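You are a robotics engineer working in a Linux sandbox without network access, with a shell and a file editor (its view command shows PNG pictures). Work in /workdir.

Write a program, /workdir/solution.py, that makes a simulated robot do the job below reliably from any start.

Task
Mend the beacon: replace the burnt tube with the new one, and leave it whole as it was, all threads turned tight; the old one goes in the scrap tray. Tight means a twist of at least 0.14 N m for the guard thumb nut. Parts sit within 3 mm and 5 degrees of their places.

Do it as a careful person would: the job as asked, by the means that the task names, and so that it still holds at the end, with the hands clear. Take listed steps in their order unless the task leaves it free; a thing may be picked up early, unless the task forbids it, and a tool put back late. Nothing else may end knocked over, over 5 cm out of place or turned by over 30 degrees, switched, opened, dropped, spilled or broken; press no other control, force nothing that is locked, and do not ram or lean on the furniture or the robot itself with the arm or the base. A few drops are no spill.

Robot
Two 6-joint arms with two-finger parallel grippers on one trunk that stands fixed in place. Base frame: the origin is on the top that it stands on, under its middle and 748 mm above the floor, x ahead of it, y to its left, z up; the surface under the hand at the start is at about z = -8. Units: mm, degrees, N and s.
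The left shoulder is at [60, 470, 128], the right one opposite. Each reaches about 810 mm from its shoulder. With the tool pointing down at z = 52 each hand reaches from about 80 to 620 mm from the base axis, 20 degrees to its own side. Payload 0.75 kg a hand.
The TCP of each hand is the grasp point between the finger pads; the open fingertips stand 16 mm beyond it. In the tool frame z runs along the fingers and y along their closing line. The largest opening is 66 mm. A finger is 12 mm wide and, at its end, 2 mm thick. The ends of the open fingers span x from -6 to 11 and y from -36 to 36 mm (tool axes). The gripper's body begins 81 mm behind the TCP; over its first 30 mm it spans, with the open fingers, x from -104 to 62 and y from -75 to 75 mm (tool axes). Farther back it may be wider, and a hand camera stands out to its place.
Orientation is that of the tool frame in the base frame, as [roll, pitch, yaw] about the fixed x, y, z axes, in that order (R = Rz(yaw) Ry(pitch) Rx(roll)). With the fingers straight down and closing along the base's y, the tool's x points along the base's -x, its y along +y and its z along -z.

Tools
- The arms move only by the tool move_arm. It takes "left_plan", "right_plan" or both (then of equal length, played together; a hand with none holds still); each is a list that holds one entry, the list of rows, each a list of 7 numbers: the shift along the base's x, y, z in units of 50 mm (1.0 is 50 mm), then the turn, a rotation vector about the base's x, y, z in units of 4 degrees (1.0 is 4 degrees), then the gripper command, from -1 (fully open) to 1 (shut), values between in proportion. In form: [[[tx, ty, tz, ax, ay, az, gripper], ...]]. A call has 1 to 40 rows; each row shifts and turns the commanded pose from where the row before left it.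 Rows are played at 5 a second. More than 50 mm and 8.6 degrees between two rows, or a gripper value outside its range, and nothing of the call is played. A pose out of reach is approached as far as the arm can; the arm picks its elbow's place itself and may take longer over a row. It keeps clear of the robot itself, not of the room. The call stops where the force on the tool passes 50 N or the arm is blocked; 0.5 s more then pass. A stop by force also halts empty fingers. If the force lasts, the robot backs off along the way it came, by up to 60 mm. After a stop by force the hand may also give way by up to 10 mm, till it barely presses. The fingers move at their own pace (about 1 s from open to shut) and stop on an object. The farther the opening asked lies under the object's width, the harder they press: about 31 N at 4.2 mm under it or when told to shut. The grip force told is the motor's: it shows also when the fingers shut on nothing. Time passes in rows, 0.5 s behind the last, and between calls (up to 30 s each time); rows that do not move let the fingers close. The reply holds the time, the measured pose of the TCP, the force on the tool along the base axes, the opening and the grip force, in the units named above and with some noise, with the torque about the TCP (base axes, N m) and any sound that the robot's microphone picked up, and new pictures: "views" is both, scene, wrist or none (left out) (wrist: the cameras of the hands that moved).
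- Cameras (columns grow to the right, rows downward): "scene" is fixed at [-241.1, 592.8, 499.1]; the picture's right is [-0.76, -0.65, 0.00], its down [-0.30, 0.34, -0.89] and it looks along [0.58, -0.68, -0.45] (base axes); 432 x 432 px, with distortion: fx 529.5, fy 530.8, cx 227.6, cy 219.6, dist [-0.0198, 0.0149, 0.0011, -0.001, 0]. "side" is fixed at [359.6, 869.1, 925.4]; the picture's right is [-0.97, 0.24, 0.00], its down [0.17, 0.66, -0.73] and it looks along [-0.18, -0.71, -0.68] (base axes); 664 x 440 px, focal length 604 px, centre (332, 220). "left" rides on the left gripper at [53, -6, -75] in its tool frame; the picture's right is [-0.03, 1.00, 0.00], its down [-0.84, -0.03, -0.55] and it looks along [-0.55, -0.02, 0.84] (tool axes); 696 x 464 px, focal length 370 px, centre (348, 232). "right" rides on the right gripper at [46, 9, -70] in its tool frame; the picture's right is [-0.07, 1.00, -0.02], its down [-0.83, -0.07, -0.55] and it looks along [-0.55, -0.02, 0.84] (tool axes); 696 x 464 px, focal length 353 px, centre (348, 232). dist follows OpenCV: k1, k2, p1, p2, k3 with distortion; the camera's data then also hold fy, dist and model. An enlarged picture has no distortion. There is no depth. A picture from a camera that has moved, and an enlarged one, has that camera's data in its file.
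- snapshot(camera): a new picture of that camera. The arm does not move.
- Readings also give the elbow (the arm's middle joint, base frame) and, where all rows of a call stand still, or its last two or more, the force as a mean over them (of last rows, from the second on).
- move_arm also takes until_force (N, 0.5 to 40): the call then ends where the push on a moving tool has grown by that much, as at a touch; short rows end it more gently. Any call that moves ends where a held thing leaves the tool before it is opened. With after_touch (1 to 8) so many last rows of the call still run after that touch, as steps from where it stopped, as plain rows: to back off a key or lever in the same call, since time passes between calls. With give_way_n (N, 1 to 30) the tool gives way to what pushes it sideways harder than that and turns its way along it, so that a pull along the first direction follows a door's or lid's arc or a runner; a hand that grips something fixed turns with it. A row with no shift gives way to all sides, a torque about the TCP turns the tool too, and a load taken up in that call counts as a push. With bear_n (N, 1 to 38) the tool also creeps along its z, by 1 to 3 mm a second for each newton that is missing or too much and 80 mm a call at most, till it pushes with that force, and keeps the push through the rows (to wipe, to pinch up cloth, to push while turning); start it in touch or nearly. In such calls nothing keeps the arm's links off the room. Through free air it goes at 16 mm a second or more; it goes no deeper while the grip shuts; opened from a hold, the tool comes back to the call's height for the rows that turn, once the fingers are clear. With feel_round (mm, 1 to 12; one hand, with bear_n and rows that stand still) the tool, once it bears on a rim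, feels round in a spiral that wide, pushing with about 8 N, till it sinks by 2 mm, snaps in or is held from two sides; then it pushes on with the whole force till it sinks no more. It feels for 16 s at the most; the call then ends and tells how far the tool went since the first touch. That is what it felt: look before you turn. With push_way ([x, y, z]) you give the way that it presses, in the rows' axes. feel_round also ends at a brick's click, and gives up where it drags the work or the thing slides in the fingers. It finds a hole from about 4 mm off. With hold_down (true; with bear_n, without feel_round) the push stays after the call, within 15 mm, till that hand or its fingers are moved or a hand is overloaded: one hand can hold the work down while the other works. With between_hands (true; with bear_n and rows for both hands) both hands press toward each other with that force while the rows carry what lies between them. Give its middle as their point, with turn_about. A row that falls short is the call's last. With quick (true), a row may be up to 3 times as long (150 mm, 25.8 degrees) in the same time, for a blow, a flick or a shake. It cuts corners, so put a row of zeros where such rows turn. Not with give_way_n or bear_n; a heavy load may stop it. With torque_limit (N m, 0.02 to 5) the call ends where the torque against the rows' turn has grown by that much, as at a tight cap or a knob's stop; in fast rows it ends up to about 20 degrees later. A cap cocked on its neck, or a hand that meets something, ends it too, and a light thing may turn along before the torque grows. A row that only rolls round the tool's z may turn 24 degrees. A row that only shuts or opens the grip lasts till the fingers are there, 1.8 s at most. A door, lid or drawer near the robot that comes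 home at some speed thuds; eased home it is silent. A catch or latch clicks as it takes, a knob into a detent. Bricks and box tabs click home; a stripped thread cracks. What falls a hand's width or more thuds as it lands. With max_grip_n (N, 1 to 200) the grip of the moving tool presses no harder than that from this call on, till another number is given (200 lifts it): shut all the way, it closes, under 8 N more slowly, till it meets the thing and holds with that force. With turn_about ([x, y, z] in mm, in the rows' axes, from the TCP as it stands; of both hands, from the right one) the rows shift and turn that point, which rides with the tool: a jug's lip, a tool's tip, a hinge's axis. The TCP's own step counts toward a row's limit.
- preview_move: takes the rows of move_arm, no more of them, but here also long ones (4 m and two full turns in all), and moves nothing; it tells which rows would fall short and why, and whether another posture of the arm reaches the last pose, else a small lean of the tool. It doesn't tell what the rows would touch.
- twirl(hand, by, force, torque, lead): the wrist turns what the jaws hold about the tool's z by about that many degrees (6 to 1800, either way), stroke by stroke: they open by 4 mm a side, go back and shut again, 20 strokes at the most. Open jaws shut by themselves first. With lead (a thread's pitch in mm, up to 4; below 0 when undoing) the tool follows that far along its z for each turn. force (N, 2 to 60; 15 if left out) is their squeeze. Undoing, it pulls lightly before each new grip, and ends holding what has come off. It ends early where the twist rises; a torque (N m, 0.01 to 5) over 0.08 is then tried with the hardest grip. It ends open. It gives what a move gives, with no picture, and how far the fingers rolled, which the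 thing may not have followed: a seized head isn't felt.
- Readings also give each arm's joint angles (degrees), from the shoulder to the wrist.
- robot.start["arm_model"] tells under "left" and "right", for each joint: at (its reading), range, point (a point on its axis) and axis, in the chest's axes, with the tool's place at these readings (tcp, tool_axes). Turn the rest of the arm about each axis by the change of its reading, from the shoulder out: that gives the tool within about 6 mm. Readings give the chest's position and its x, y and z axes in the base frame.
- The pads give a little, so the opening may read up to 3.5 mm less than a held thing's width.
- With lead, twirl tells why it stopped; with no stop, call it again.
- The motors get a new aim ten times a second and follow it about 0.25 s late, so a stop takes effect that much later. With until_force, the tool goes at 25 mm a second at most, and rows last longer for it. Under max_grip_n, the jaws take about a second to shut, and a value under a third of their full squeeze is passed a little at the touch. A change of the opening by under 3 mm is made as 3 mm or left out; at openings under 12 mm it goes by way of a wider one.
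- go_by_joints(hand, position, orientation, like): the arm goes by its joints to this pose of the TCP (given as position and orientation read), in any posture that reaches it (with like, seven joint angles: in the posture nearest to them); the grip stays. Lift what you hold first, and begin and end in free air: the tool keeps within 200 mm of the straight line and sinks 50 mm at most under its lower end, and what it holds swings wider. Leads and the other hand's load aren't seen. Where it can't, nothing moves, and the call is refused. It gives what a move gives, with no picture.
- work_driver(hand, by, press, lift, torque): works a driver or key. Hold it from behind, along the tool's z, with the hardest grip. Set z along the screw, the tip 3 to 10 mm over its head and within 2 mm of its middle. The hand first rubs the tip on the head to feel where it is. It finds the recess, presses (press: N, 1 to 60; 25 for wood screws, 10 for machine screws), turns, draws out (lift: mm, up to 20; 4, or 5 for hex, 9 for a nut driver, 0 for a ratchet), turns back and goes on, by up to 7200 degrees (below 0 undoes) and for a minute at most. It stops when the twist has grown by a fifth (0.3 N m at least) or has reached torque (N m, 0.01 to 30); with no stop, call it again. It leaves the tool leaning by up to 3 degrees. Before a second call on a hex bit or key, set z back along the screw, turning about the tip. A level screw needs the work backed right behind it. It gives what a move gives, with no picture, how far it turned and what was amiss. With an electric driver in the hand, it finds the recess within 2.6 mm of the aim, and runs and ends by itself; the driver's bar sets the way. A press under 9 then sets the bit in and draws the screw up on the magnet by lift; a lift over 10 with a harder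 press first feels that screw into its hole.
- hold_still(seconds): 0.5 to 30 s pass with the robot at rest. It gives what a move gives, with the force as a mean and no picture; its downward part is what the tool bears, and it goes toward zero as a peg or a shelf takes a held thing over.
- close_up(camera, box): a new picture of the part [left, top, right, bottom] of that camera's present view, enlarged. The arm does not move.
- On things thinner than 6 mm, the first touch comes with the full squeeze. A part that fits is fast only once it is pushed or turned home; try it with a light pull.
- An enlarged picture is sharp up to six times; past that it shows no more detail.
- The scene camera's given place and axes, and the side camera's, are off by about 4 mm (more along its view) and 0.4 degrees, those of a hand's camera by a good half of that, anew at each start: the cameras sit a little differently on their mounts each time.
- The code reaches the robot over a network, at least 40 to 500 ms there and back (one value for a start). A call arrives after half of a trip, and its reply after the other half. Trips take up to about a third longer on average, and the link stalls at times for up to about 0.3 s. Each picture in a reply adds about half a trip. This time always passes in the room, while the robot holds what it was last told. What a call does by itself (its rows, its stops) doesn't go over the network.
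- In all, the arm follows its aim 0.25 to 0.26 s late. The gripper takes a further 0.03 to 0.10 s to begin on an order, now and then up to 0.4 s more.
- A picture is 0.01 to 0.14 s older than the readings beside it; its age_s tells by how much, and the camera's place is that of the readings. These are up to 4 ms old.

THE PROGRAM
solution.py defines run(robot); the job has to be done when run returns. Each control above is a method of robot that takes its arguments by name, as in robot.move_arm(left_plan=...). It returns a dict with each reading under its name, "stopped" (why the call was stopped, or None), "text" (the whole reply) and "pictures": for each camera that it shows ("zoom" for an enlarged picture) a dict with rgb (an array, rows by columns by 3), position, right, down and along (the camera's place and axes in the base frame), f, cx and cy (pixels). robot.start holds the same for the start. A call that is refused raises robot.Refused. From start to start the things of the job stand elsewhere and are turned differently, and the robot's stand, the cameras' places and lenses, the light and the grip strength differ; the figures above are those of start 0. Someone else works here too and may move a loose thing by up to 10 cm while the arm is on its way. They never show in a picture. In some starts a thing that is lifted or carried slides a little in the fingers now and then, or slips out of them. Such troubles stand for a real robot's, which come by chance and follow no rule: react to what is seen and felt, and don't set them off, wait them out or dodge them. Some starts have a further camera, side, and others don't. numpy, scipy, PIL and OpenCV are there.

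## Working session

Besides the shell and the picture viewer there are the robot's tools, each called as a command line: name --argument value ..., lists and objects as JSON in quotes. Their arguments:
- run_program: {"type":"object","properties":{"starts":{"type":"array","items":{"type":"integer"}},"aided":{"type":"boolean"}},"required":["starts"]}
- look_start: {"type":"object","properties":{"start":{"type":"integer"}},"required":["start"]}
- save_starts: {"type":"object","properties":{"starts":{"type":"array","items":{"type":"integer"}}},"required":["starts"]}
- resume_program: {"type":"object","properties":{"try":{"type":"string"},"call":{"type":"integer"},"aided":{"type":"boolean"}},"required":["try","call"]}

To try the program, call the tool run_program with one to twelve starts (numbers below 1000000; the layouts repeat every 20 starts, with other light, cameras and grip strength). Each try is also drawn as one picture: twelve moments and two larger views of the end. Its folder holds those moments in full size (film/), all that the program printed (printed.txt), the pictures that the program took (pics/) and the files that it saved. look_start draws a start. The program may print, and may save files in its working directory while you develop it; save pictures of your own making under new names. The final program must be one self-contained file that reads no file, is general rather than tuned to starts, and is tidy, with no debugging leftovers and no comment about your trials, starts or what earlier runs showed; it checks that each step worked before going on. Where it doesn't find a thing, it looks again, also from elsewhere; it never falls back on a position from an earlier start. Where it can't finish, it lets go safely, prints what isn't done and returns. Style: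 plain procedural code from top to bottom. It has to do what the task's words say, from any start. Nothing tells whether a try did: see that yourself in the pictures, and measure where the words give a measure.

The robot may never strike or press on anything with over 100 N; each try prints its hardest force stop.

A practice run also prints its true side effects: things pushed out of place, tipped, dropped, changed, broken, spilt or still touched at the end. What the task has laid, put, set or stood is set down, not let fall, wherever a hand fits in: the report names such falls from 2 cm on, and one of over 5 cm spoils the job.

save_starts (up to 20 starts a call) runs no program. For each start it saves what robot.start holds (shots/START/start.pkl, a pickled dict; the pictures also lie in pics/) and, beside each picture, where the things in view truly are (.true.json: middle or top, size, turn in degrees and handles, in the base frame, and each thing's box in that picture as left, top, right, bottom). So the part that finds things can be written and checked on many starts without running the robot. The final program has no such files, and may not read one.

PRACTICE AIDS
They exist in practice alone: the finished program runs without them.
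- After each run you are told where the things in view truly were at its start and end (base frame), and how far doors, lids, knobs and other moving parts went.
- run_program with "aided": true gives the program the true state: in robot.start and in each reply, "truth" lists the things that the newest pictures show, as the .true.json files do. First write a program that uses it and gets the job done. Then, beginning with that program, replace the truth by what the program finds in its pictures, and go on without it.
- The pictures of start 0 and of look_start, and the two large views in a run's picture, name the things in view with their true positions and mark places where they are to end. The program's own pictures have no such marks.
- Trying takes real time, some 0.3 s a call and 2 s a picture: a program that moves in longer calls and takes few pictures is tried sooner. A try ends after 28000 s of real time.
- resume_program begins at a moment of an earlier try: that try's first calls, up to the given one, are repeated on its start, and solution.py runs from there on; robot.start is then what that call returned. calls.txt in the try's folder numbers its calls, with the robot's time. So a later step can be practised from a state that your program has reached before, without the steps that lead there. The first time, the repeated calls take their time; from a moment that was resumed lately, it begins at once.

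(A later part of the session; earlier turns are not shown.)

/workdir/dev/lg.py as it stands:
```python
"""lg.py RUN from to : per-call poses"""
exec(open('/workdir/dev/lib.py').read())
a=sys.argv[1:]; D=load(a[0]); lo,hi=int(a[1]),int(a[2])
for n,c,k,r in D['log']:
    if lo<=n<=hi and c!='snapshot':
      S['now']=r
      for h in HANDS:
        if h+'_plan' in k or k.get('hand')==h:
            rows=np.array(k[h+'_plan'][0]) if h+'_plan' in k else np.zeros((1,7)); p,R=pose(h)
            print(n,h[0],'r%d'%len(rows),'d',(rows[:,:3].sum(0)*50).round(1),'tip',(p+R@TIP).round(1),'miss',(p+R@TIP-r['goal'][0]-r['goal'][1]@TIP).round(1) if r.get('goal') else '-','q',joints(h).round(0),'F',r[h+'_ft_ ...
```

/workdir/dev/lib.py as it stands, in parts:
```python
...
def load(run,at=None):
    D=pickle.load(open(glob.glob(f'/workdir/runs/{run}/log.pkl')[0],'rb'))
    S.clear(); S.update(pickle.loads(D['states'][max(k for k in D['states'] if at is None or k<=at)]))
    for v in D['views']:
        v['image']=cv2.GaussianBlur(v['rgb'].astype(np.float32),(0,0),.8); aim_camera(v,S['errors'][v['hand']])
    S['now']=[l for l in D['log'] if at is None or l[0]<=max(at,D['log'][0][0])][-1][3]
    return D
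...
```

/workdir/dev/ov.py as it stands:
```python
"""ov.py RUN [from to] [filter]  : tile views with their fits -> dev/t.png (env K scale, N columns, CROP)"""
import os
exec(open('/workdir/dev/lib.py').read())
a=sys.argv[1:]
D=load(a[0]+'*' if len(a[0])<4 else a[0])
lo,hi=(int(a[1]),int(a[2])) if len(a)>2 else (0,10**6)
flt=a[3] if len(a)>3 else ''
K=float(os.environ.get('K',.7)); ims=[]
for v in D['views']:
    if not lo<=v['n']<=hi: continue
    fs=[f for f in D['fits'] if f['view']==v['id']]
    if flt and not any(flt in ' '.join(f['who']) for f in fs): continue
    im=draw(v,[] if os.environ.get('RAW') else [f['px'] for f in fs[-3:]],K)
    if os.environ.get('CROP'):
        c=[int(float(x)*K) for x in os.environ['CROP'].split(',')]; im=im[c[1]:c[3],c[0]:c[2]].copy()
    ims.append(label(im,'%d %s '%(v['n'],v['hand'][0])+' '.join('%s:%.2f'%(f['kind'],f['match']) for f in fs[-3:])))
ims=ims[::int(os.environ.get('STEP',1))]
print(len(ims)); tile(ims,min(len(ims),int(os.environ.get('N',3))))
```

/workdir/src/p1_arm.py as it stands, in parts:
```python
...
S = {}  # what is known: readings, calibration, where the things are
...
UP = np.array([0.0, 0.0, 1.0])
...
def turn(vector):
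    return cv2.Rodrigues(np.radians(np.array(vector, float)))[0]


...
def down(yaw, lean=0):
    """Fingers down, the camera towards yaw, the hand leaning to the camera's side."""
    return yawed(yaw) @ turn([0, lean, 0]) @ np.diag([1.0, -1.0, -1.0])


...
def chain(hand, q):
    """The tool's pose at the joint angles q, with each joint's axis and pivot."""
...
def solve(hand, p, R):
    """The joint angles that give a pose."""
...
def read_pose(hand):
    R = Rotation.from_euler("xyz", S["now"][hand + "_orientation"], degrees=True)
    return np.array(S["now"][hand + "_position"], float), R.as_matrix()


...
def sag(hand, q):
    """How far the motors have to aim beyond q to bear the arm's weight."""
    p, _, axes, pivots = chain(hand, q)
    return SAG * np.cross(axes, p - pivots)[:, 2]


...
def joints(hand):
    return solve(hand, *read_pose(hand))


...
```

run_program --starts '[2,14,17]' --aided true

```text
start 2: the program ran to its end; ended at 675 s after 486 calls; force stops 0; side effects: the hand isn't clear of beacon dome; picture: runs/020_start2/film.png
truly, at the start (base frame, mm): beacon base middle [157.0, 206.0, 25.0], turned -96.0 degrees; new tube middle [436.0, 444.0, 13.0], turned -146.0 degrees; amber dome middle [157.0, 206.0, 67.0], turned -96.0 degrees; wire guard middle [157.0, 206.0, 80.0], turned -96.0 degrees; guard thumb nut middle [163.0, 263.0, 46.0], turned 36.0 degrees; guard thumb nut middle [152.0, 148.0, 46.0], turned 144.0 degrees; scrap top [406.0, -192.0, 2.0], turned -71.0 degrees; spare tube holder middle [334.0, 418.0, 7.0], turned -121.0 degrees; alarm clock middle [652.0, -440.0, 75.0], turned -127.0 degrees; scrap tray middle [406.0, -192.0, 17.0], turned -71.0 degrees; fuse bin middle [490.0, 631.0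, 65.0], turned -90.0 degrees; leaflet middle [521.0, 130.0, 134.0], turned -86.0 degrees
truly, at the end (base frame, mm): beacon base middle [96.0, 168.0, 25.0], turned -5.0 degrees; new tube middle [302.0, 185.0, 28.0], turned -110.0 degrees; amber dome middle [95.0, 170.0, 67.0], turned 32.0 degrees; wire guard middle [95.0, 169.0, 80.0], turned -5.0 degrees; guard thumb nut middle [39.0, 173.0, 46.0], turned 127.0 degrees; guard thumb nut middle [154.0, 162.0, 50.0], turned 20.0 degrees; scrap top [406.0, -192.0, 2.0], turned -71.0 degrees; spare tube holder middle [334.0, 418.0, 7.0], turned -121.0 degrees; leaflet middle [521.0, 130.0, 134.0], turned -86.0 degrees; scrap tray middle [406.0, -192.0, 17.0], turned -71.0 degrees; alarm clock middle [652.0, -440.0, 75.0], turned -127.0 degrees
[88 139s]   find(left new tube) -> <tube [301.7 189.5  16.3] yaw 51.4 tilt 102.6 m 0.95>
[100 153s]   close_on(left <tube [301.9 190.4  16.6] yaw 51.2 tilt 105.1 m 0.82> [290.37 170.87  20.05]) -> True
[102 154s]   check_hold(left {..}) -> True
[102 154s]   standing_place(left) -> <tube [300.  190.    7.8] yaw 62.7 tilt 0.0 m -1.00>
[104 160s]   check_hold(left {..}) -> True
[115 171s]   set_down(left new tube <tube [300.  190.    7.8] yaw 62.7 tilt 0.0 m -1.00>) -> None
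[118 177s]   find(left new tube) -> <tube [298.7 189.    7.5] yaw 62.7 tilt 0.1 m 0.80>
[118 177s]   stand_tube() -> None
[118 177s] MARK unscrew(60)
[186 311s]   check_hold(left {..}) -> False
[192 317s]   lift_nut(left 60 180) -> False
[207 337s]   check_hold(left {..}) -> False
[213 342s]   lift_nut(left 60 180) -> False
[227 361s]   check_hold(left {..}) -> False
[233 367s]   lift_nut(left 60 180) -> False
[247 386s]   check_hold(left {..}) -> False
[254 393s]   lift_nut(left 60 180) -> False
[268 412s]   check_hold(left {..}) -> False
[273 417s]   lift_nut(left 60 180) -> False
[287 436s]   check_hold(left {..}) -> False
[293 442s]   lift_nut(left 60 180) -> False
[308 461s]   check_hold(left {..}) -> False
[315 468s]   lift_nut(left 60 180) -> False
[330 488s]   check_hold(left {..}) -> False
[336 494s]   lift_nut(left 60 180) -> False
[351 513s]   check_hold(left {..}) -> False
[357 519s]   lift_nut(left 60 180) -> False
[373 540s]   check_hold(left {..}) -> False
[379 545s]   lift_nut(left 60 180) -> False
[393 564s]   check_hold(left {..}) -> False
[398 569s]   lift_nut(left 60 180) -> False
[413 589s]   check_hold(left {..}) -> False
[419 595s]   lift_nut(left 60 180) -> False
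[435 615s]   check_hold(left {..}) -> False
[441 621s]   lift_nut(left 60 180) -> False
[458 642s]   check_hold(left {..}) -> False
[464 648s]   lift_nut(left 60 180) -> False
[480 669s]   check_hold(left {..}) -> False
[486 675s]   lift_nut(left 60 180) -> False
Traceback (most recent call last):
  File "solution.py", line 1440, in run
    (globals().get('experiment') or _run0)(robot)
    ~~~~~~~~~~~~~~~~~~~~~~~~~~~~~~~~~~~~~~^^^^^^^
  File "solution.py", line 1367, in run
    unscrew(x)
    ~~~~~~~^^^
  File "solution.py", line 1429, in g
    r=f(*a,**k); say(' '*2+name+_brief(a),'->',_brief(r)); return r
  File "solution.py", line 1236, in unscrew
    raise RuntimeError("a thumb nut did not come off")
RuntimeError: a thumb nut did not come off

[486 675s] MARK end
real 671.9796230792999 cpu 35.917521173

start 14: the program ran to its end; ended at 633 s after 429 calls; force stops 0; side effects: the hand isn't clear of beacon reflector; picture: runs/020_start14/film.png
truly, at the start (base frame, mm): beacon base middle [298.0, 183.0, 24.0], turned -96.0 degrees; new tube middle [369.0, -46.0, 11.0], turned -76.0 degrees; amber dome middle [299.0, 184.0, 69.0], turned -96.0 degrees; wire guard middle [298.0, 183.0, 83.0], turned -96.0 degrees; guard thumb nut middle [305.0, 244.0, 47.0], turned 127.0 degrees; guard thumb nut middle [291.0, 121.0, 45.0], turned -96.0 degrees; scrap top [305.0, -173.0, -2.0], turned -64.0 degrees; spare tube holder middle [478.0, 242.0, 5.0], turned -123.0 degrees; alarm clock middle [546.0, -604.0, 67.0], turned -112.0 degrees; scrap tray middle [305.0, -173.0, 11.0], turned -64.0 degrees
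truly, at the end (base frame, mm): beacon base middle [302.0, 176.0, 24.0], turned -101.0 degrees; new tube middle [144.0, 110.0, 27.0], turned -8.0 degrees; reflector ring middle [314.0, 323.0, 2.0], turned -103.0 degrees; clear inner lens middle [433.0, 340.0, 26.0], turned -104.0 degrees; amber dome middle [434.0, 145.0, 33.0], turned -98.0 degrees; wire guard middle [133.0, 231.0, 42.0], turned -97.0 degrees; guard thumb nut middle [372.0, 297.0, 2.0], turned -51.0 degrees; guard thumb nut middle [192.0, 161.0, 2.0], turned 21.0 degrees; burnt tube middle [302.0, 177.0, 51.0], turned -101.0 degrees; scrap top [305.0, -173.0, -2.0], turned -64.0 degrees; spare tube holder middle [478.0, 242.0, 5.0], turned -123.0 degrees; fuse bin middle [613.0, 464.0, 56.0], turned -91.0 degrees; scrap tray middle [305.0, -173.0, 11.0], turned -64.0 degrees; leaflet middle [577.0, -125.0, 125.0], turned -103.0 degrees
-> True
[221 358s]   set_down(left nut 1 <nut [190.  160.   -6.5] yaw 143.8 tilt 0.0 m -1.00>) -> None
[221 358s]   unscrew(60) -> None
[221 358s] MARK unscrew(-60)
[281 486s]   check_hold(left {..}) -> True
[281 486s]   base_stayed({..} -60 16) -> True
[281 486s]   lift_nut(left -60 0) -> True
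[281 486s]   parking_place(left nut) -> <nut [370.  295.   -6.5] yaw 168.2 tilt 0.0 m -1.00>
[285 491s]   check_hold(left {..}) -> True
[295 500s]   set_down(left nut 2 <nut [370.  295.   -6.5] yaw 168.2 tilt 0.0 m -1.00>) -> None
[295 500s]   unscrew(-60) -> None
[295 500s] MARK take_off(left guard)
[306 514s]   close_on(left <guard [299.  178.1  33.8] yaw -101.7 tilt 0.0 m 0.69> [302.24 177.41 131.31]) -> True
[314 520s]   check_hold(left {..}) -> True
[314 520s]   parking_place(left guard) -> <guard [130.  235.   -6.5] yaw -101.8 tilt 0.0 m -1.00>
[317 524s]   check_hold(left {..}) -> True
[328 534s]   set_down(left guard <guard [130.  235.   -6.5] yaw -101.8 tilt 0.0 m -1.00>) -> None
[328 534s]   take_off(left guard) -> None
[328 534s] MARK take_off(left dome)
[340 548s]   close_on(left <dome [297.9 178.3  28.5] yaw -103.1 tilt 0.0 m 0.83> [301.08 177.52  91.63]) -> True
[348 554s]   check_hold(left {..}) -> True
[348 554s]   parking_place(left dome) -> <dome [430.  145.   -6.5] yaw -102.0 tilt 0.0 m -1.00>
[351 558s]   check_hold(left {..}) -> True
[359 566s]   set_down(left dome <dome [430.  145.   -6.5] yaw -102.0 tilt 0.0 m -1.00>) -> None
[359 566s]   take_off(left dome) -> None
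[359 566s] MARK take_off(left lens)
[369 577s]   close_on(left <lens [298.6 178.1  28.3] yaw -103.3 tilt 0.0 m 0.83> [301.79 177.31  81.26]) -> True
[377 583s]   check_hold(left {..}) -> True
[377 583s]   parking_place(left lens) -> <lens [430.  340.   -6.5] yaw -103.0 tilt 0.0 m -1.00>
[380 587s]   check_hold(left {..}) -> True
[392 598s]   set_down(left lens <lens [430.  340.   -6.5] yaw -103.0 tilt 0.0 m -1.00>) -> None
[392 598s]   take_off(left lens) -> None
[392 598s] MARK take_off(left ring)
[407 613s]   close_on(left <ring [299.6 178.   31.4] yaw -101.8 tilt 0.0 m 0.71> [302.88 177.3   51.52]) -> True
[414 619s]   check_hold(left {..}) -> True
[414 619s]   parking_place(left ring) -> <ring [310.  325.   -6.5] yaw -101.8 tilt 0.0 m -1.00>
[417 622s]   check_hold(left {..}) -> True
[429 633s]   set_down(left ring <ring [310.  325.   -6.5] yaw -101.8 tilt 0.0 m -1.00>) -> None
[429 633s]   take_off(left ring) -> None
[429 633s] MARK end
real 689.8133301734924 cpu 43.350325345

start 17: the program ran to its end; ended at 574 s after 313 calls; force stops 0; side effects: none; picture: runs/020_start17/film.png
truly, at the start (base frame, mm): beacon base middle [252.0, -43.0, 23.0], turned -84.0 degrees; new tube middle [141.0, 142.0, 10.0], turned 124.0 degrees; amber dome middle [252.0, -43.0, 67.0], turned -84.0 degrees; wire guard middle [252.0, -43.0, 80.0], turned -84.0 degrees; guard thumb nut middle [246.0, 17.0, 46.0], turned -19.0 degrees; guard thumb nut middle [258.0, -102.0, 45.0], turned -142.0 degrees; scrap top [343.0, -207.0, -1.0], turned -78.0 degrees; leaflet middle [472.0, 129.0, 132.0], turned -87.0 degrees; scrap tray middle [343.0, -207.0, 12.0], turned -78.0 degrees; alarm clock middle [516.0, -434.0, 71.0], turned -66.0 degrees; spare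 tube holder middle [293.0, 387.0, 5.0], turned -80.0 degrees
truly, at the end (base frame, mm): 
>
[52 100s]   plan_pull() -> {..}
[52 100s] MARK stand_tube()
[55 114s]   find(left new tube) -> <tube [157.7 138.   11.6] yaw -14.0 tilt 102.9 m 0.69>
[67 131s]   close_on(left <tube [160.2 138.8   9.6] yaw -16.4 tilt 102.4 m 0.65> [137.78 144.32  12.87]) -> True
[69 132s]   check_hold(left {..}) -> True
[69 132s]   standing_place(left) -> <tube [100.   90.    2.7] yaw -156.8 tilt 0.0 m -1.00>
[73 142s]   check_hold(left {..}) -> True
[85 156s]   set_down(left new tube <tube [100.   90.    2.7] yaw -156.8 tilt 0.0 m -1.00>) -> None
[89 168s]   find(right new tube) -> <tube [102.1  89.3   2.6] yaw -156.8 tilt 0.1 m 0.77>
[89 168s]   stand_tube() -> None
[89 168s] MARK unscrew(60)
[159 316s]   check_hold(right {..}) -> True
[159 316s]   base_stayed({..} 60 16) -> True
[159 316s]   lift_nut(right 60 0) -> True
[159 316s]   parking_place(right nut) -> <nut [ 145.  -110.    -8.5] yaw 4.4 tilt 0.0 m -1.00>
[163 322s]   check_hold(right {..}) -> True
[173 334s]   set_down(right nut 1 <nut [ 145.  -110.    -8.5] yaw 4.4 tilt 0.0 m -1.00>) -> None
[173 334s]   unscrew(60) -> None
[173 334s] MARK unscrew(-60)
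[248 490s]   check_hold(right {..}) -> True
[248 490s]   base_stayed({..} -60 16) -> True
[248 490s]   lift_nut(right -60 180) -> True
[248 490s]   parking_place(right nut) -> <nut [ 220.  -170.    -8.5] yaw 33.9 tilt 0.0 m -1.00>
[252 497s]   check_hold(right {..}) -> False
[263 510s]   set_down(right nut 2 <nut [ 220.  -170.    -8.5] yaw 33.9 tilt 0.0 m -1.00>) -> None
[263 510s]   unscrew(-60) -> None
[263 510s] MARK take_off(right guard)
[281 535s]   close_on(right <guard [252.7 -42.4  29.6] yaw -87.7 tilt 0.0 m 0.56> [256.03 -42.27 124.56]) -> False
[297 555s]   close_on(right <guard [252.3 -42.1  30.5] yaw -88.4 tilt 0.0 m 0.68> [255.61 -42.03 125.45]) -> False
[313 574s]   close_on(right <guard [252.3 -42.2  30.6] yaw -88.4 tilt 0.0 m 0.67> [255.6  -42.15 125.51]) -> False
Traceback (most recent call last):
  File "solution.py", line 1440, in run
    (globals().get('experiment') or _run0)(robot)
    ~~~~~~~~~~~~~~~~~~~~~~~~~~~~~~~~~~~~~~^^^^^^^
  File "solution.py", line 1369, in run
    take_off(S["main"], kind)
    ~~~~~~~~^^^^^^^^^^^^^^^^^
  File "solution.py", line 1429, in g
    r=f(*a,**k); say(' '*2+name+_brief(a),'->',_brief(r)); return r
  File "solution.py", line 1136, in take_off
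    raise RuntimeError(f"the {kind} could not be gripped")
RuntimeError: the guard could not be gripped

[313 574s] MARK end
real 516.6392374038696 cpu 40.589444936
```

```bash
cd /workdir && K=.5 N=4 python dev/ov.py 020_start2 119 200; cp dev/t.png dev/t2.png; python dev/lg.py 020_start2 128 160;  K=.55 N=4 python dev/ov.py 020_start17 236 313; python dev/lg.py 020_start17 240 282 | cut -c1-150
```

```text
17
129 l r4 d [-0.8  0.1 -0.9] tip [151.2 153.5  41.3] miss [ 0.9  0.7 -0.9] q [-76.  18. 104.   2.  60.  41.] F [-0.2, 1.1, 1.4] T 0.06 w 28.1 0.0  
130 l r1 d [ 0.3 -5.   7.1] tip [150.8 154.1  42.8] miss [0.4 1.3 0.5] q [-76.  18. 104.   2.  61.  41.] F [-0.1, 3.5, -2.1] T -0.06 w 28.1 0.2  
131 l r1 d [-1.4  2.8 -1. ] tip [150.3 152.6  42.6] miss [-0.  -0.2  0.4] q [-76.  18. 104.   1.  60.  40.] F [1.5, -4.9, -1.7] T -0.09 w 28.1 0.0  
132 l r1 d [ 2.2 -1.  -0.9] tip [150.4 152.3  42.6] miss - q [-76.  18. 104.   1.  60.  40.] F [0.7, -0.7, -0.2] T -0.02 w 28.1 0.1  
133 l r36 d [0. 0. 0.] tip [151.3 152.   42.6] miss - q [-76.  19. 104.   1.  60.  40.] F [0.0, -1.0, -0.9] T 0.11 w 27.8 0.1  
135 l r1 d [ 1.  -0.6  0. ] tip [152.1 150.4  42.5] miss - q [-76.  18. 104.   1.  59.  40.] F [0.6, -2.9, 1.0] T -0.06 w 27.8 0.0  
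136 l r36 d [0. 0. 0.] tip [152.3 150.9  42.2] miss - q [-76.  18. 104.   1.  60.  40.] F [0.3, 0.5, -1.7] T 0.06 w 28.5 0.0  
138 l r1 d [-0.3 -3.4  0.2] tip [152.3 150.9  42.5] miss [ 0.5  0.2 -1.2] q [-76.  19. 104.   2.  60.  40.] F [-0.7, 5.0, 0.0] T 0.11 w 28.5 0.1  
139 l r1 d [0.8 2.1 0.6] tip [152.2 150.6  42.6] miss - q [-76.  19. 104.   2.  60.  40.] F [0.7, 1.1, 0.3] T -0.05 w 28.5 0.1  
140 l r36 d [0. 0. 0.] tip [151.8 150.2  43.4] miss - q [-76.  19. 104.   1.  60.  40.] F [-0.6, 0.9, 0.2] T 0.05 w 27.6 0.1  
142 l r1 d [-0.4 -0.6  0.9] tip [151.8 150.3  43.4] miss - q [-76.  19. 104.   1.  60.  40.] F [-0.7, -0.6, 0.0] T 0.04 w 27.6 0.1  
143 l r36 d [0. 0. 0.] tip [151.  150.5  43.7] miss - q [-76.  19. 104.   1.  60.  41.] F [-0.1, 1.9, -1.8] T 0.09 w 28.3 0.0  
145 l r1 d [-2.  -3.2  0.5] tip [151.  148.9  44.9] miss [ 0.2 -0.3  0.3] q [-76.  19. 103.   1.  61.  41.] F [-1.5, 5.9, -0.9] T -0.08 w 28.3 0.0  
146 l r1 d [0.9 2.  0.7] tip [151.1 149.   45. ] miss - q [-76.  19. 103.   2.  61.  41.] F [0.4, -1.8, 0.1] T 0.01 w 28.3 0.0  
147 l r36 d [0. 0. 0.] tip [150.5 149.1  45.4] miss - q [-76.  19. 103.   1.  61.  40.] F [-0.6, 1.1, -0.4] T 0.03 w 27.8 0.0  
149 l r1 d [-1.4 -3.2 -0.2] tip [149.8 147.1  45.9] miss [-0.7 -0.9  0.6] q [-76.  19. 103.   1.  61.  41.] F [-1.0, 4.7, -0.7] T 0.07 w 27.8 0.0  
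150 l r1 d [ 2.3  5.4 -0.8] tip [149.5 147.9  45.1] miss [-1.  -0.1 -0.2] q [-76.  19. 103.   1.  61.  41.] F [1.4, -4.3, -0.6] T -0.04 w 27.8 0.0  
151 l r1 d [-1.5 -2.   0.6] tip [149.5 148.3  44.7] miss - q [-76.  19. 103.   1.  61.  41.] F [-0.5, -1.2, -1.0] T -0.04 w 27.8 0.0  
152 l r36 d [0. 0. 0.] tip [150.1 149.2  44.6] miss - q [-76.  19. 103.   1.  61.  40.] F [0.1, 0.1, -0.2] T 0.03 w 27.6 0.1  
154 l r1 d [-0.  -5.5  6.2] tip [150.7 147.5  45.6] miss [ 1.2 -0.2 -0.2] q [-76.  19. 103.   1.  61.  40.] F [1.2, -1.4, -2.6] T 0.05 w 27.6 0.0  
155 l r1 d [-1.9  2.5  0.2] tip [149.1 148.6  46.4] miss [-0.3  0.9  0.6] q [-76.  19. 103.   1.  61.  40.] F [1.4, -2.3, -2.7] T -0.06 w 27.6 0.0  
156 l r1 d [ 0.8  3.2 -5.4] tip [149.2 148.6  46.4] miss - q [-76.  19. 103.   1.  61.  40.] F [-0.1, 0.3, 0.3] T 0.0 w 27.6 0.1  
157 l r36 d [0. 0. 0.] tip [149.4 148.4  46.9] miss - q [-76.  19. 103.   1.  61.  40.] F [-0.5, -2.2, 0.3] T 0.05 w 27.6 0.0  
159 l r1 d [-0.6 -5.6 -0.5] tip [149.  146.   46.3] miss [-0.4 -1.2 -0.1] q [-76.  19. 102.   1.  61.  41.] F [-2.4, 5.2, 0.0] T 0.05 w 27.6 0.1  
160 l r1 d [-1.1  7.8  1.2] tip [149.2 149.6  45.3] miss [-0.2  2.4 -1.1] q [-77.  19. 103.   2.  61.  40.] F [2.0, -5.5, -2.9] T -0.06 w 27.6 0.1  
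6
241 r r4 d [-1.9  2.1 -4.3] tip [250.8  15.4  44.2] miss [ 0.3 -0.9  0.6] q [ 69.  52.  47.  -0.  83. -25.] F [-3.2, -10.6, -0.3] T -0.09 w 28.4 0.0  
242 r r1 d [ 1.2 -1.7  4.4] tip [250.7  15.9  44.4] miss - q [ 69.  52.  47.  -0.  83. -25.] F [-0.1, 1.2, -0.3] T -0.03 w 28.4 0.1  
243 r r2 d [0. 0. 0.] tip [250.   16.7  44.4] miss - q [ 69.  52.  47.  -0.  83. -25.] F [0.2, 1.5, 0.3] T 0.03 w 19.9 19.6  
244 r r2 d [ 1.   2.9 14.7] tip [250.1  17.5  50.3] miss [0.1 0.7 1.9] q [ 69.  52.  46.  -0.  84. -25.] F [-1.7, -3.9, -2.6] T 0.0 w 19.9 19.6  
245 r r1 d [ 0.8 -2.6  2.8] tip [250.2  17.5  52.6] miss [ 0.2  0.7 -1.7] q [ 69.  52.  46.  -0.  84. -25.] F [0.7, 5.1, -2.6] T -0.05 w 19.9 18.8  
246 r r1 d [-0.1 -0.4  4.6] tip [249.7  15.4  56.9] miss [-0.3 -1.3  0.3] q [ 69.  52.  46.  -0.  85. -25.] F [1.8, 1.1, -3.0] T -0.08 w 19.9 18.7  
247 r r1 d [ -0.    0.3 -10.7] tip [249.7  16.1  60.1] miss [-0.3 -0.7 -0.3] q [ 69.  52.  46.  -0.  86. -25.] F [-3.4, -6.3, -0.5] T -0.1 w 19.9 19.9
249 r r3 d [-0.1 -3.2 76.8] tip [250.1  15.7 136.9] miss [ 0.5 -0.4  0.4] q [ 69.  51.  31.  -0. 100. -26.] F [-4.8, -11.0, -3.0] T -0.06 w 19.9 18.7 
250 r r8 d [ -33.1 -190.8   -2.1] tip [ 218.5 -173.6  136. ] miss [-3.1 -0.8 -0.5] q [ 64.   9.  96.  -1.  75. -60.] F [1.9, 6.1, 0.7] T -0.06 w 19.9 
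251 r r5 d [   5.5    3.8 -123.8] tip [ 224.  -171.1   20.1] miss [ 2.4  1.8 -0.3] q [ 64.  20. 106.  -3.  55. -59.] F [0.7, 0.7, 2.7] T 0.03 w 5.1 0.
253 r r1 d [-2.4  3.1 -5.4] tip [ 225.  -165.9   18.4] miss [3.4 6.9 6.4] q [ 64.  20. 106.  -2.  53. -59.] F [1.6, -0.3, 2.7] T 0.05 w 0.0 12.1  
254 r r1 d [-2.4 -7.1 -8. ] tip [ 221.5 -173.1   11.4] miss [-0.  -0.3  0.9] q [ 64.  21. 107.  -2.  52. -59.] F [0.4, 0.8, 2.7] T -0.02 w 0.0 12.0  
255 r r1 d [ 1.  -0.3 -7.1] tip [ 221.4 -173.9    4.1] miss [-0.2 -1.  -0.2] q [ 64.  21. 108.  -3.  51. -59.] F [1.5, 1.3, 2.6] T 0.06 w 0.0 12.4  
256 r r1 d [6.4 5.6 1.5] tip [ 221.3 -171.9    1.9] miss [-0.2  1.   0.3] q [ 64.  22. 108.  -2.  51. -59.] F [-3.4, -3.9, 1.2] T -0.04 w 0.0 12.2  
257 r r1 d [-5.2 -4.8 -5.9] tip [ 221.9 -171.4   -1.4] miss [ 0.4  1.4 -0.8] q [ 64.  22. 108.  -2.  50. -59.] F [1.6, 2.0, 2.5] T 0.04 w 0.0 11.7  
258 r r1 d [-1.5 -0.8 -2.3] tip [ 222.2 -172.3   -3. ] miss [0.6 0.6 0.7] q [ 63.  22. 108.  -2.  50. -59.] F [1.3, 2.0, 1.9] T 0.08 w 0.0 11.8  
259 r r1 d [-1.1 -1.5 -0.6] tip [ 221.4 -173.7   -3.7] miss [-0.1 -0.9 -0.1] q [ 64.  23. 108.  -3.  50. -58.] F [1.5, 0.8, 1.1] T 0.08 w 0.0 12.2  
260 r r1 d [3.9 2.8 5.4] tip [ 221.3 -174.1   -3.7] miss - q [ 64.  23. 108.  -3.  50. -58.] F [-0.4, -0.2, 0.1] T -0.02 w 0.0 12.7  
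261 r r2 d [0. 0. 0.] tip [ 220.8 -175.    -3.7] miss - q [ 64.  23. 108.  -3.  50. -58.] F [-0.2, -1.7, 0.0] T -0.01 w 35.0 0.0  
262 r r3 d [ 0.9  2.2 17.6] tip [ 221.6 -175.     8.7] miss [ 0.8 -0.   0.4] q [ 64.  21. 107.  -3.  53. -58.] F [-1.1, -0.2, -3.7] T -0.03 w 35.0 0.0
263 r r1 d [-2.1  0.5  6.3] tip [ 221.1 -174.8   15.4] miss [0.3 0.2 0.6] q [ 64.  20. 107.  -3.  54. -58.] F [0.2, -0.1, -4.4] T -0.06 w 35.0 0.0  
264 r r2 d [0. 0. 0.] tip [ 221.1 -174.8   15.7] miss - q [ 64.  20. 107.  -3.  54. -58.] F [0.1, 0.4, -3.6] T -0.04 w 35.0 0.1  
265 r r5 d [ -0.7  -3.1 117.4] tip [ 222.  -175.1  132. ] miss [ 0.9 -0.3 -0. ] q [ 64.  10.  95.  -2.  76. -60.] F [-1.0, -0.3, -3.6] T -0.05 w 35.0 
266 r r16 d [ 35.1 132.9   2. ] tip [254.4 -38.9 136.3] miss [ 0.5  1.  -1.5] q [65. 36. 58.  1. 87. 61.] F [-2.4, -8.3, -2.7] T 0.08 w 35.0 0.0  
268 r r1 d [ 3.3 -7.7  8.5] tip [253.8 -40.8 138. ] miss [1.1 1.6 1.8] q [65. 35. 60.  1. 85. 62.] F [4.4, 8.9, 1.2] T 0.1 w 35.0 0.1  
269 r r1 d [ 0.6 -0.9  6.3] tip [254.  -41.3 142. ] miss [1.2 1.1 5.7] q [65. 34. 60.  1. 86. 62.] F [1.5, 4.3, -1.1] T 0.09 w 35.0 0.2  
270 r r1 d [ 0.4 -0.2  0. ] tip [254.8 -41.5 141.8] miss [2.  0.9 5.5] q [65. 34. 60.  1. 86. 62.] F [1.3, 4.2, -0.4] T 0.01 w 35.0 0.0  
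271 r r1 d [-0.6  0.3  0. ] tip [254.5 -42.1 141.9] miss [1.8 0.3 5.6] q [65. 34. 60.  1. 86. 62.] F [0.1, 2.6, -2.9] T -0.06 w 35.0 0.0  
272 r r1 d [-5.4  2.4  0. ] tip [253.3 -40.7 142.7] miss [0.6 1.8 6.4] q [65. 34. 60.  1. 86. 62.] F [2.4, 4.3, 0.0] T -0.08 w 35.0 0.0  
273 r r1 d [ 6.4 -2.9  0. ] tip [253.4 -42.5 142.8] miss [ 0.7 -0.1  6.6] q [65. 34. 60.  1. 86. 62.] F [-0.3, 1.5, -1.5] T -0.03 w 35.0 0.1  
274 r r1 d [ 0.5  0.  -5.4] tip [255.5 -40.8 140.4] miss [2.8 1.6 9.5] q [65. 34. 60.  1. 85. 62.] F [3.4, 6.4, 1.1] T 0.11 w 35.0 0.1  
275 r r1 d [-5.6  2.7 -2.4] tip [255.1 -40.7 138.8] miss [ 2.4  1.7 10.4] q [65. 34. 60.  1. 84. 62.] F [3.9, 6.7, 1.8] T 0.01 w 35.0 0.1  
276 r r1 d [ 0.1 -0.3  5.4] tip [253.6 -43.1 140.3] miss [ 0.9 -0.7  6.6] q [65. 34. 60.  1. 86. 62.] F [-0.1, -0.1, -2.3] T -0.02 w 35.0 0.0  
277 r r1 d [-0.3  0.1  1.6] tip [253.7 -42.9 140.3] miss [ 1.  -0.5  5. ] q [65. 34. 60.  1. 85. 62.] F [-0.6, -0.7, -3.4] T -0.01 w 35.0 0.2  
278 r r2 d [0. 0. 0.] tip [253.1 -42.9 142.4] miss - q [65. 34. 60.  1. 86. 62.] F [-1.2, -1.0, -3.2] T -0.05 w 0.0 4.5  
279 r r2 d [0. 0. 0.] tip [253.3 -42.4 142.4] miss - q [65. 34. 60.  1. 86. 62.] F [1.6, 2.5, -2.6] T -0.12 w 37.0 0.1  
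280 r r4 d [ 1.2  0.8 23.1] tip [254.2 -41.1 165.7] miss [ 0.9  1.3 11.3] q [65. 34. 55.  1. 90. 62.] F [-0.4, -2.3, -3.4] T -0.09 w 37.0 0.1  
281 r r2 d [ 0.4 -1.2 15.7] tip [253.8 -41.6 179.1] miss [0.4 0.9 9. ] q [65. 34. 53.  1. 92. 62.] F [-1.4, -2.2, -2.6] T -0.08 w 37.0 0.1  
282 r r3 d [  4.7  -0.8 -45.7] tip [257.1 -40.  149.2] miss [ 3.8  1.8 11.9] q [65. 34. 58.  2. 87. 61.] F [-0.3, 1.1, 2.6] T 0.04 w 37.0 0.1  
```

View /workdir/dev/t2.png

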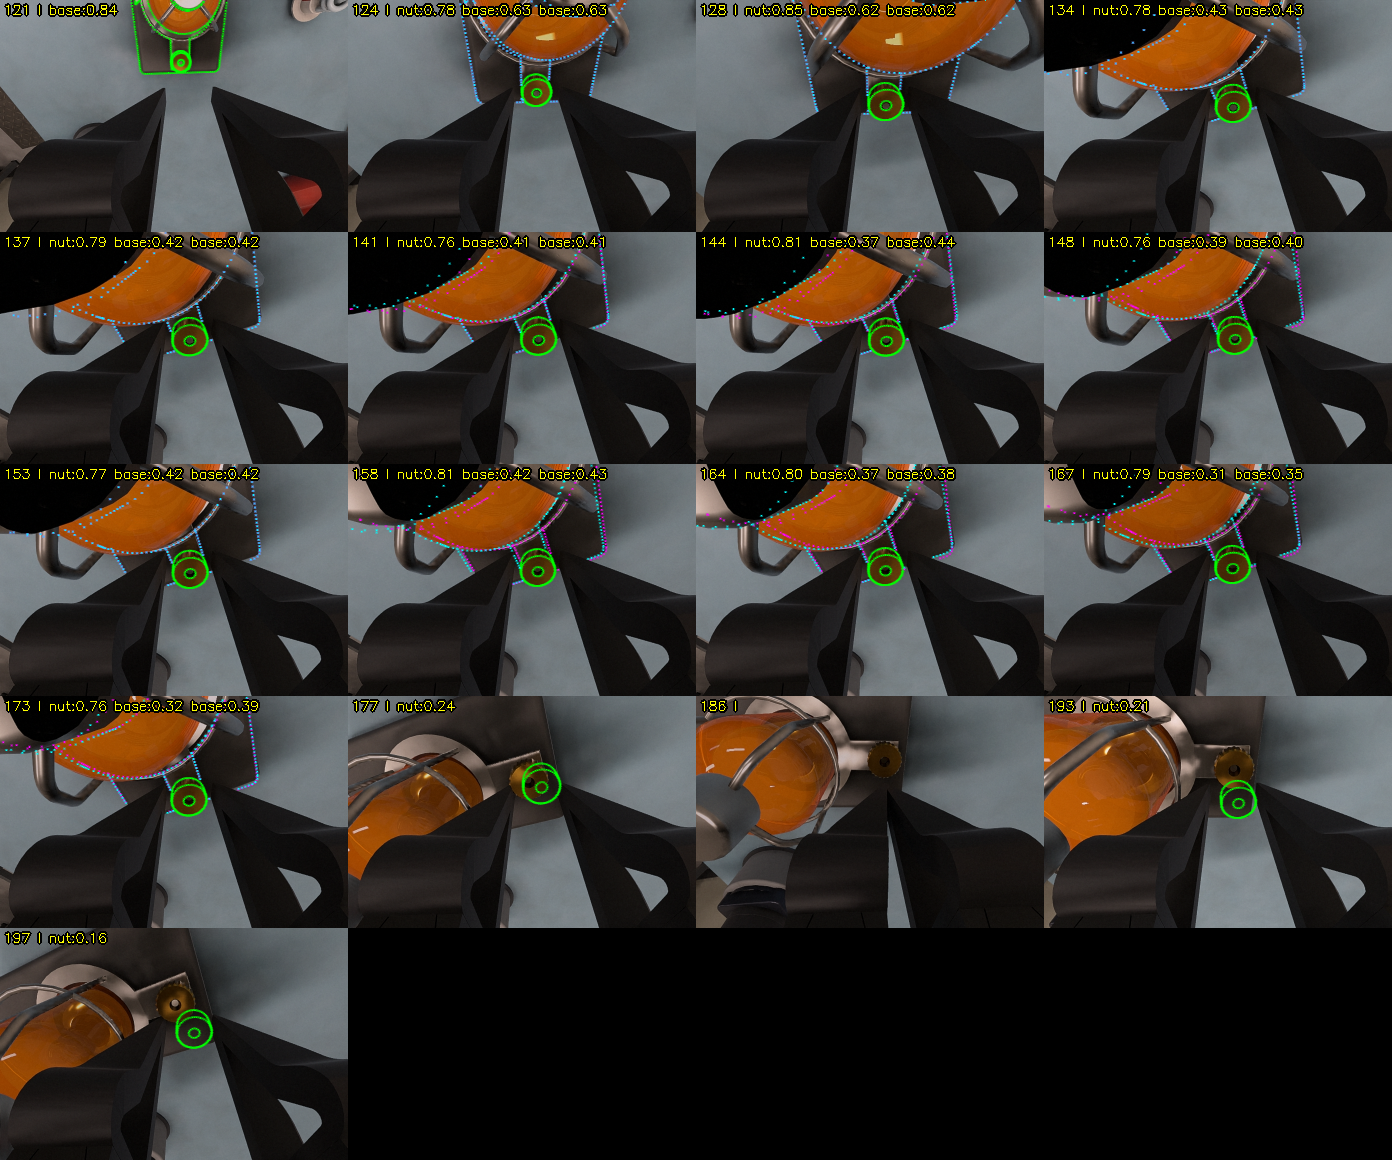

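View /workdir/dev/t.png

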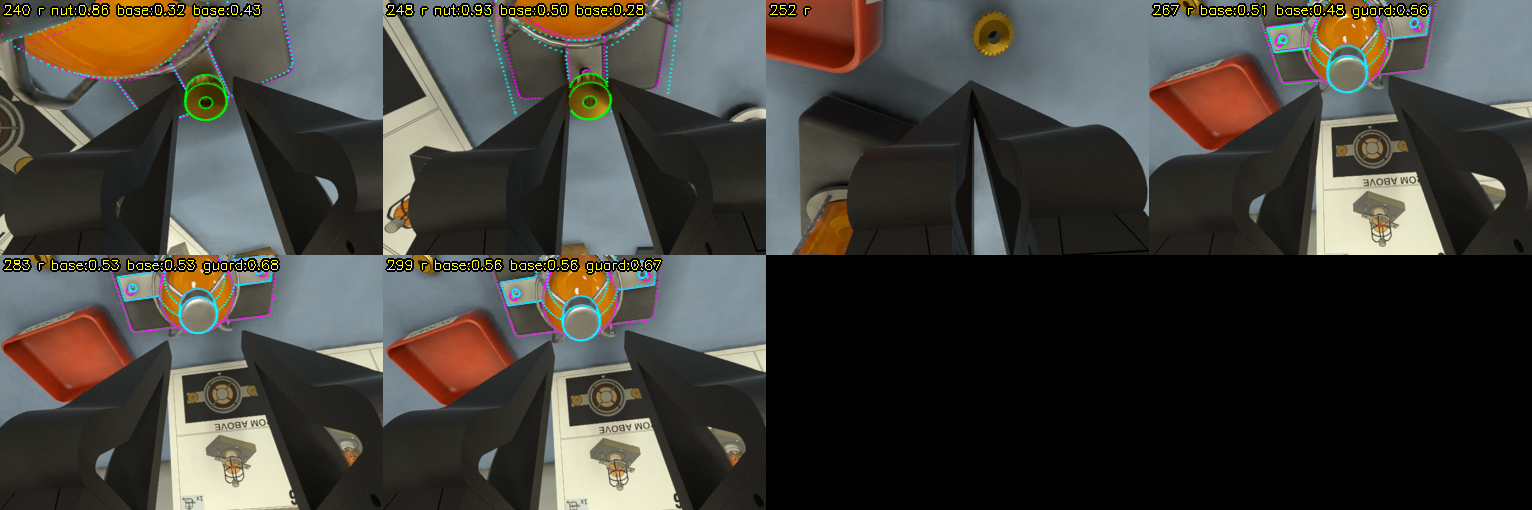

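```bash
cd /workdir && python dev/lg.py 020_start2 161 180 | cut -c1-150; python - <<'E'
exec(open('/workdir/dev/lib.py').read())
D=load('020_start17')
for n,c,k,r in D['log']:
    if r['stopped'] or 'sound' in r['text'] or 'thud' in r['text']: print(n,r['t'],r['stopped'],'|',r['text'].split('\n')[-3:])
D=load('020_start2')
for n,c,k,r in D['log']:
    if r['stopped'] or 'sound' in r['text'] or 'thud' in r['text']: print(n,r['t'],r['stopped'],'|',r['text'].split('\n')[-3:])
for v in D['views']:
    if 120<v['n']<190: print(v['n'],[(t['name'][-4:],t['centre'],t['yaw'],t.get('tilt')) for t in v['truth'] if 'nut' in t['name'] or 'base' in t['name']])
E
cat > dev/sag2.py <<'E'
exec(open('/workdir/dev/lib.py').read())
for run,h in (('020_start14','left'),('020_start17','right'),('020_start2','left')):
    D=load(run); S['now']=pickle.load(open('/workdir/shots/%s/start.pkl'%run.split('start')[1],'rb')); p,R=read_pose(h); R=down(180); p=p+UP*6; L=[];T=[]
    for n,c,k,r in D['log']:
        if h+'_plan' in k:
            for row_ in k[h+'_plan'][0]: p=p+np.array(row_[:3])*50; R=turn(np.array(row_[3:6])*4)@R
            S['now']=r; q=joints(h)
            if r['stopped'] or 'reach' in r['text']: break
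            at,_,ax,pv=chain(h,q)
            L.append(solve(h,p,R)-q-sag(h,q)); T.append(-(np.cross(ax,at-pv)@r[h+'_ft_force']/1000+ax@r[h+'_ft_torque']))
    L=np.array(L);T=np.array(T)
    for j in range(6):
        k,b=np.polyfit(L[:,j],T[:,j],1); print(run,j,'K %.2f b %.2f deg, resid %.2f deg, spread %.2f'%(k,b/k,np.std(T[:,j]-k*L[:,j])/k,L[:,j].std()))
E
python dev/sag2.py
```

```text
161 l r1 d [ 4.8 -7.7  5. ] tip [149.9 146.6  46.8] miss [ 0.5 -0.5  0.4] q [-76.  19. 103.   2.  61.  40.] F [-0.7, 0.8, -3.2] T 0.06 w 27.6 0.0  
162 l r1 d [-1.9  3.1 -4.5] tip [149.6 147.3  46.9] miss - q [-76.  19. 103.   1.  61.  40.] F [-0.2, 0.1, -1.8] T 0.04 w 27.6 0.1  
163 l r36 d [0. 0. 0.] tip [151.6 146.5  47.3] miss - q [-76.  19. 103.   1.  61.  40.] F [-0.7, -1.1, -0.8] T 0.05 w 27.8 0.0  
165 l r1 d [ 1.8 -0.1  0.5] tip [151.6 146.8  47.3] miss - q [-76.  19. 103.   1.  61.  40.] F [-0.5, 0.8, -0.4] T 0.03 w 27.8 0.1  
166 l r36 d [0. 0. 0.] tip [152.4 144.8  48.3] miss - q [-76.  19. 102.   1.  61.  40.] F [0.3, -1.3, -0.7] T 0.08 w 28.3 0.0  
168 l r1 d [-0.8 -2.3 -1. ] tip [152.5 146.6  48.4] miss [0.8 0.9 1.1] q [-76.  19. 102.   1.  62.  40.] F [-1.3, 4.8, 0.1] T 0.07 w 28.3 0.1  
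169 l r1 d [-1.7 -2.  -1.2] tip [150.9 144.2  47.2] miss [-0.8 -1.5 -0.1] q [-76.  19. 102.   1.  62.  41.] F [-0.3, 5.5, 0.9] T 0.0 w 28.3 0.1  
170 l r1 d [4.3 5.3 2.7] tip [151.8 144.4  46.6] miss [ 0.1 -1.4 -0.7] q [-76.  19. 102.   2.  61.  40.] F [2.6, -5.2, -1.0] T 0.02 w 28.3 0.1  
171 l r1 d [-2.  -1.7 -1.5] tip [151.9 144.5  46.5] miss - q [-76.  19. 102.   2.  61.  40.] F [1.2, -3.1, -0.1] T 0.0 w 28.3 0.1  
172 l r36 d [0. 0. 0.] tip [152.4 144.3  46.9] miss - q [-76.  19. 102.   1.  61.  41.] F [0.1, -1.1, -0.1] T 0.06 w 27.6 0.1  
174 l r1 d [-0.7 -0.6  1.6] tip [152.3 144.9  46.9] miss [ 0.2 -0.9 -0.4] q [-76.  19. 102.   1.  61.  41.] F [-0.4, -0.4, -0.8] T 0.03 w 27.6 0.1  
175 l r1 d [ 1.1  1.7 -1. ] tip [152.4 144.6  46.9] miss - q [-76.  19. 102.   1.  61.  41.] F [-0.3, -2.5, 0.3] T 0.08 w 27.6 0.1  
176 l r36 d [0. 0. 0.] tip [153.5 144.8  47.5] miss - q [-76.  19. 102.   1.  61.  40.] F [0.8, -3.8, 0.9] T 0.29 w 27.1 0.0  
178 l r4 d [-1.3 -0.9  3.6] tip [154.6 149.   48.1] miss [ 3.7  2.9 -0.7] q [-76.  19. 102.   2.  62.  21.] F [3.2, 0.2, -1.6] T -0.09 w 27.1 0.1  
179 l r1 d [-3.3 -4.3  3. ] tip [152.8 146.4  48.9] miss [1.9 0.3 0.1] q [-76.  19. 102.   1.  62.  21.] F [2.9, 1.1, -1.9] T -0.16 w 27.1 0.1  
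180 l r1 d [-2.1  1.4 -5.1] tip [150.9 146.   48.8] miss [-0.1 -0.   0. ] q [-76.  19. 102.   1.  62.  20.] F [3.0, 2.5, -0.3] T -0.05 w 27.1 0.1  
251 497.1 stopped in row 5 (right hand): the held thing left the tool; the commanded pose is now the measured one | ['chest position: [-0.0, 0.1, 127.9]', 'chest axes: [[1.0, 0.0, 0.0], [0.0, 1.0, 0.0], [0.0, 0.0, 1.0]]', 'stopped in row 5 (right hand): the held thing left the tool; the commanded pose is now the measured one']
182 308.4 stopped in row 1 (left hand): the held thing left the tool; the commanded pose is now the measured one | ['chest position: [-0.1, -0.0, 128.2]', 'chest axes: [[1.0, 0.0, 0.0], [0.0, 1.0, 0.0], [0.0, 0.0, 1.0]]', 'stopped in row 1 (left hand): the held thing left the tool; the commanded pose is now the measured one']
121 [('base', [157.0, 206.0, 25.0], -96.0, 0), (' nut', [163.0, 263.0, 46.0], 36.0, 0), (' nut', [152.0, 148.0, 46.0], 144.0, 0)]
124 [('base', [157.0, 206.0, 25.0], -96.0, 0), (' nut', [163.0, 263.0, 46.0], 36.0, 0), (' nut', [152.0, 148.0, 46.0], 144.0, 0)]
128 [('base', [157.0, 206.0, 25.0], -96.0, 0), (' nut', [163.0, 263.0, 46.0], 36.0, 0), (' nut', [152.0, 148.0, 46.0], 144.0, 0)]
134 [('base', [157.0, 204.0, 25.0], -95.0, 0), (' nut', [163.0, 262.0, 46.0], 37.0, 0), (' nut', [152.0, 147.0, 46.0], 6.0, 0)]
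137 [('base', [158.0, 203.0, 25.0], -95.0, 0), (' nut', [163.0, 260.0, 46.0], 37.0, 0), (' nut', [153.0, 146.0, 47.0], -169.0, 0)]
141 [('base', [158.0, 202.0, 25.0], -95.0, 0), (' nut', [162.0, 259.0, 46.0], 37.0, 0), (' nut', [153.0, 145.0, 47.0], 35.0, 0)]
144 [('base', [157.0, 202.0, 25.0], -95.0, 0), (' nut', [162.0, 259.0, 46.0], 37.0, 0), (' nut', [152.0, 145.0, 48.0], -109.0, 0)]
148 [('base', [157.0, 201.0, 25.0], -95.0, 0), (' nut', [162.0, 258.0, 46.0], 37.0, 0), (' nut', [152.0, 143.0, 48.0], 104.0, 0)]
153 [('base', [156.0, 201.0, 25.0], -95.0, 0), (' nut', [161.0, 258.0, 46.0], 37.0, 0), (' nut', [151.0, 143.0, 49.0], -43.0, 0)]
158 [('base', [156.0, 200.0, 25.0], -95.0, 0), (' nut', [161.0, 257.0, 46.0], 37.0, 0), (' nut', [150.0, 143.0, 49.0], 170.0, 0)]
164 [('base', [156.0, 199.0, 25.0], -94.0, 0), (' nut', [160.0, 256.0, 46.0], 38.0, 0), (' nut', [153.0, 141.0, 50.0], 34.0, 0)]
167 [('base', [157.0, 198.0, 25.0], -93.0, 0), (' nut', [160.0, 256.0, 46.0], 39.0, 0), (' nut', [153.0, 141.0, 50.0], -109.0, 0)]
173 [('base', [157.0, 198.0, 25.0], -93.0, 0), (' nut', [160.0, 256.0, 46.0], 39.0, 0), (' nut', [153.0, 141.0, 50.0], 110.0, 0)]
177 [('base', [98.0, 163.0, 25.0], -9.0, 0), (' nut', [41.0, 172.0, 46.0], 123.0, 0), (' nut', [155.0, 153.0, 50.0], -72.0, 0)]
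186 [('base', [95.0, 166.0, 25.0], -7.0, 0), (' nut', [38.0, 173.0, 46.0], 125.0, 0), (' nut', [152.0, 159.0, 50.0], -76.0, 0)]
020_start14 0 K 0.71 b -0.10 deg, resid 0.36 deg, spread 0.32
020_start14 1 K 1.56 b -0.19 deg, resid 0.46 deg, spread 0.55
020_start14 2 K 2.25 b 0.30 deg, resid 0.29 deg, spread 0.42
020_start14 3 K 0.28 b 0.11 deg, resid 0.57 deg, spread 0.18
020_start14 4 K -0.04 b -1.48 deg, resid -13.19 deg, spread 0.23
020_start14 5 K 0.15 b -0.03 deg, resid 0.30 deg, spread 0.35
020_start17 0 K 0.20 b -0.14 deg, resid 1.34 deg, spread 0.30
020_start17 1 K 0.19 b -1.61 deg, resid 3.93 deg, spread 0.59
020_start17 2 K 1.96 b -0.16 deg, resid 0.64 deg, spread 0.50
020_start17 3 K -0.00 b 6.75 deg, resid -127.94 deg, spread 0.21
020_start17 4 K 0.05 b -1.66 deg, resid 22.36 deg, spread 0.29
020_start17 5 K 0.11 b 0.20 deg, resid 0.44 deg, spread 0.42
020_start2 0 K 0.49 b -0.27 deg, resid 0.56 deg, spread 0.30
020_start2 1 K 0.85 b -0.12 deg, resid 0.86 deg, spread 0.50
020_start2 2 K 1.63 b 0.09 deg, resid 0.46 deg, spread 0.49
020_start2 3 K 0.14 b -0.20 deg, resid 1.45 deg, spread 0.24
020_start2 4 K -0.13 b 0.14 deg, resid -4.82 deg, spread 0.30
020_start2 5 K 0.14 b -0.19 deg, resid 0.34 deg, spread 0.37
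```

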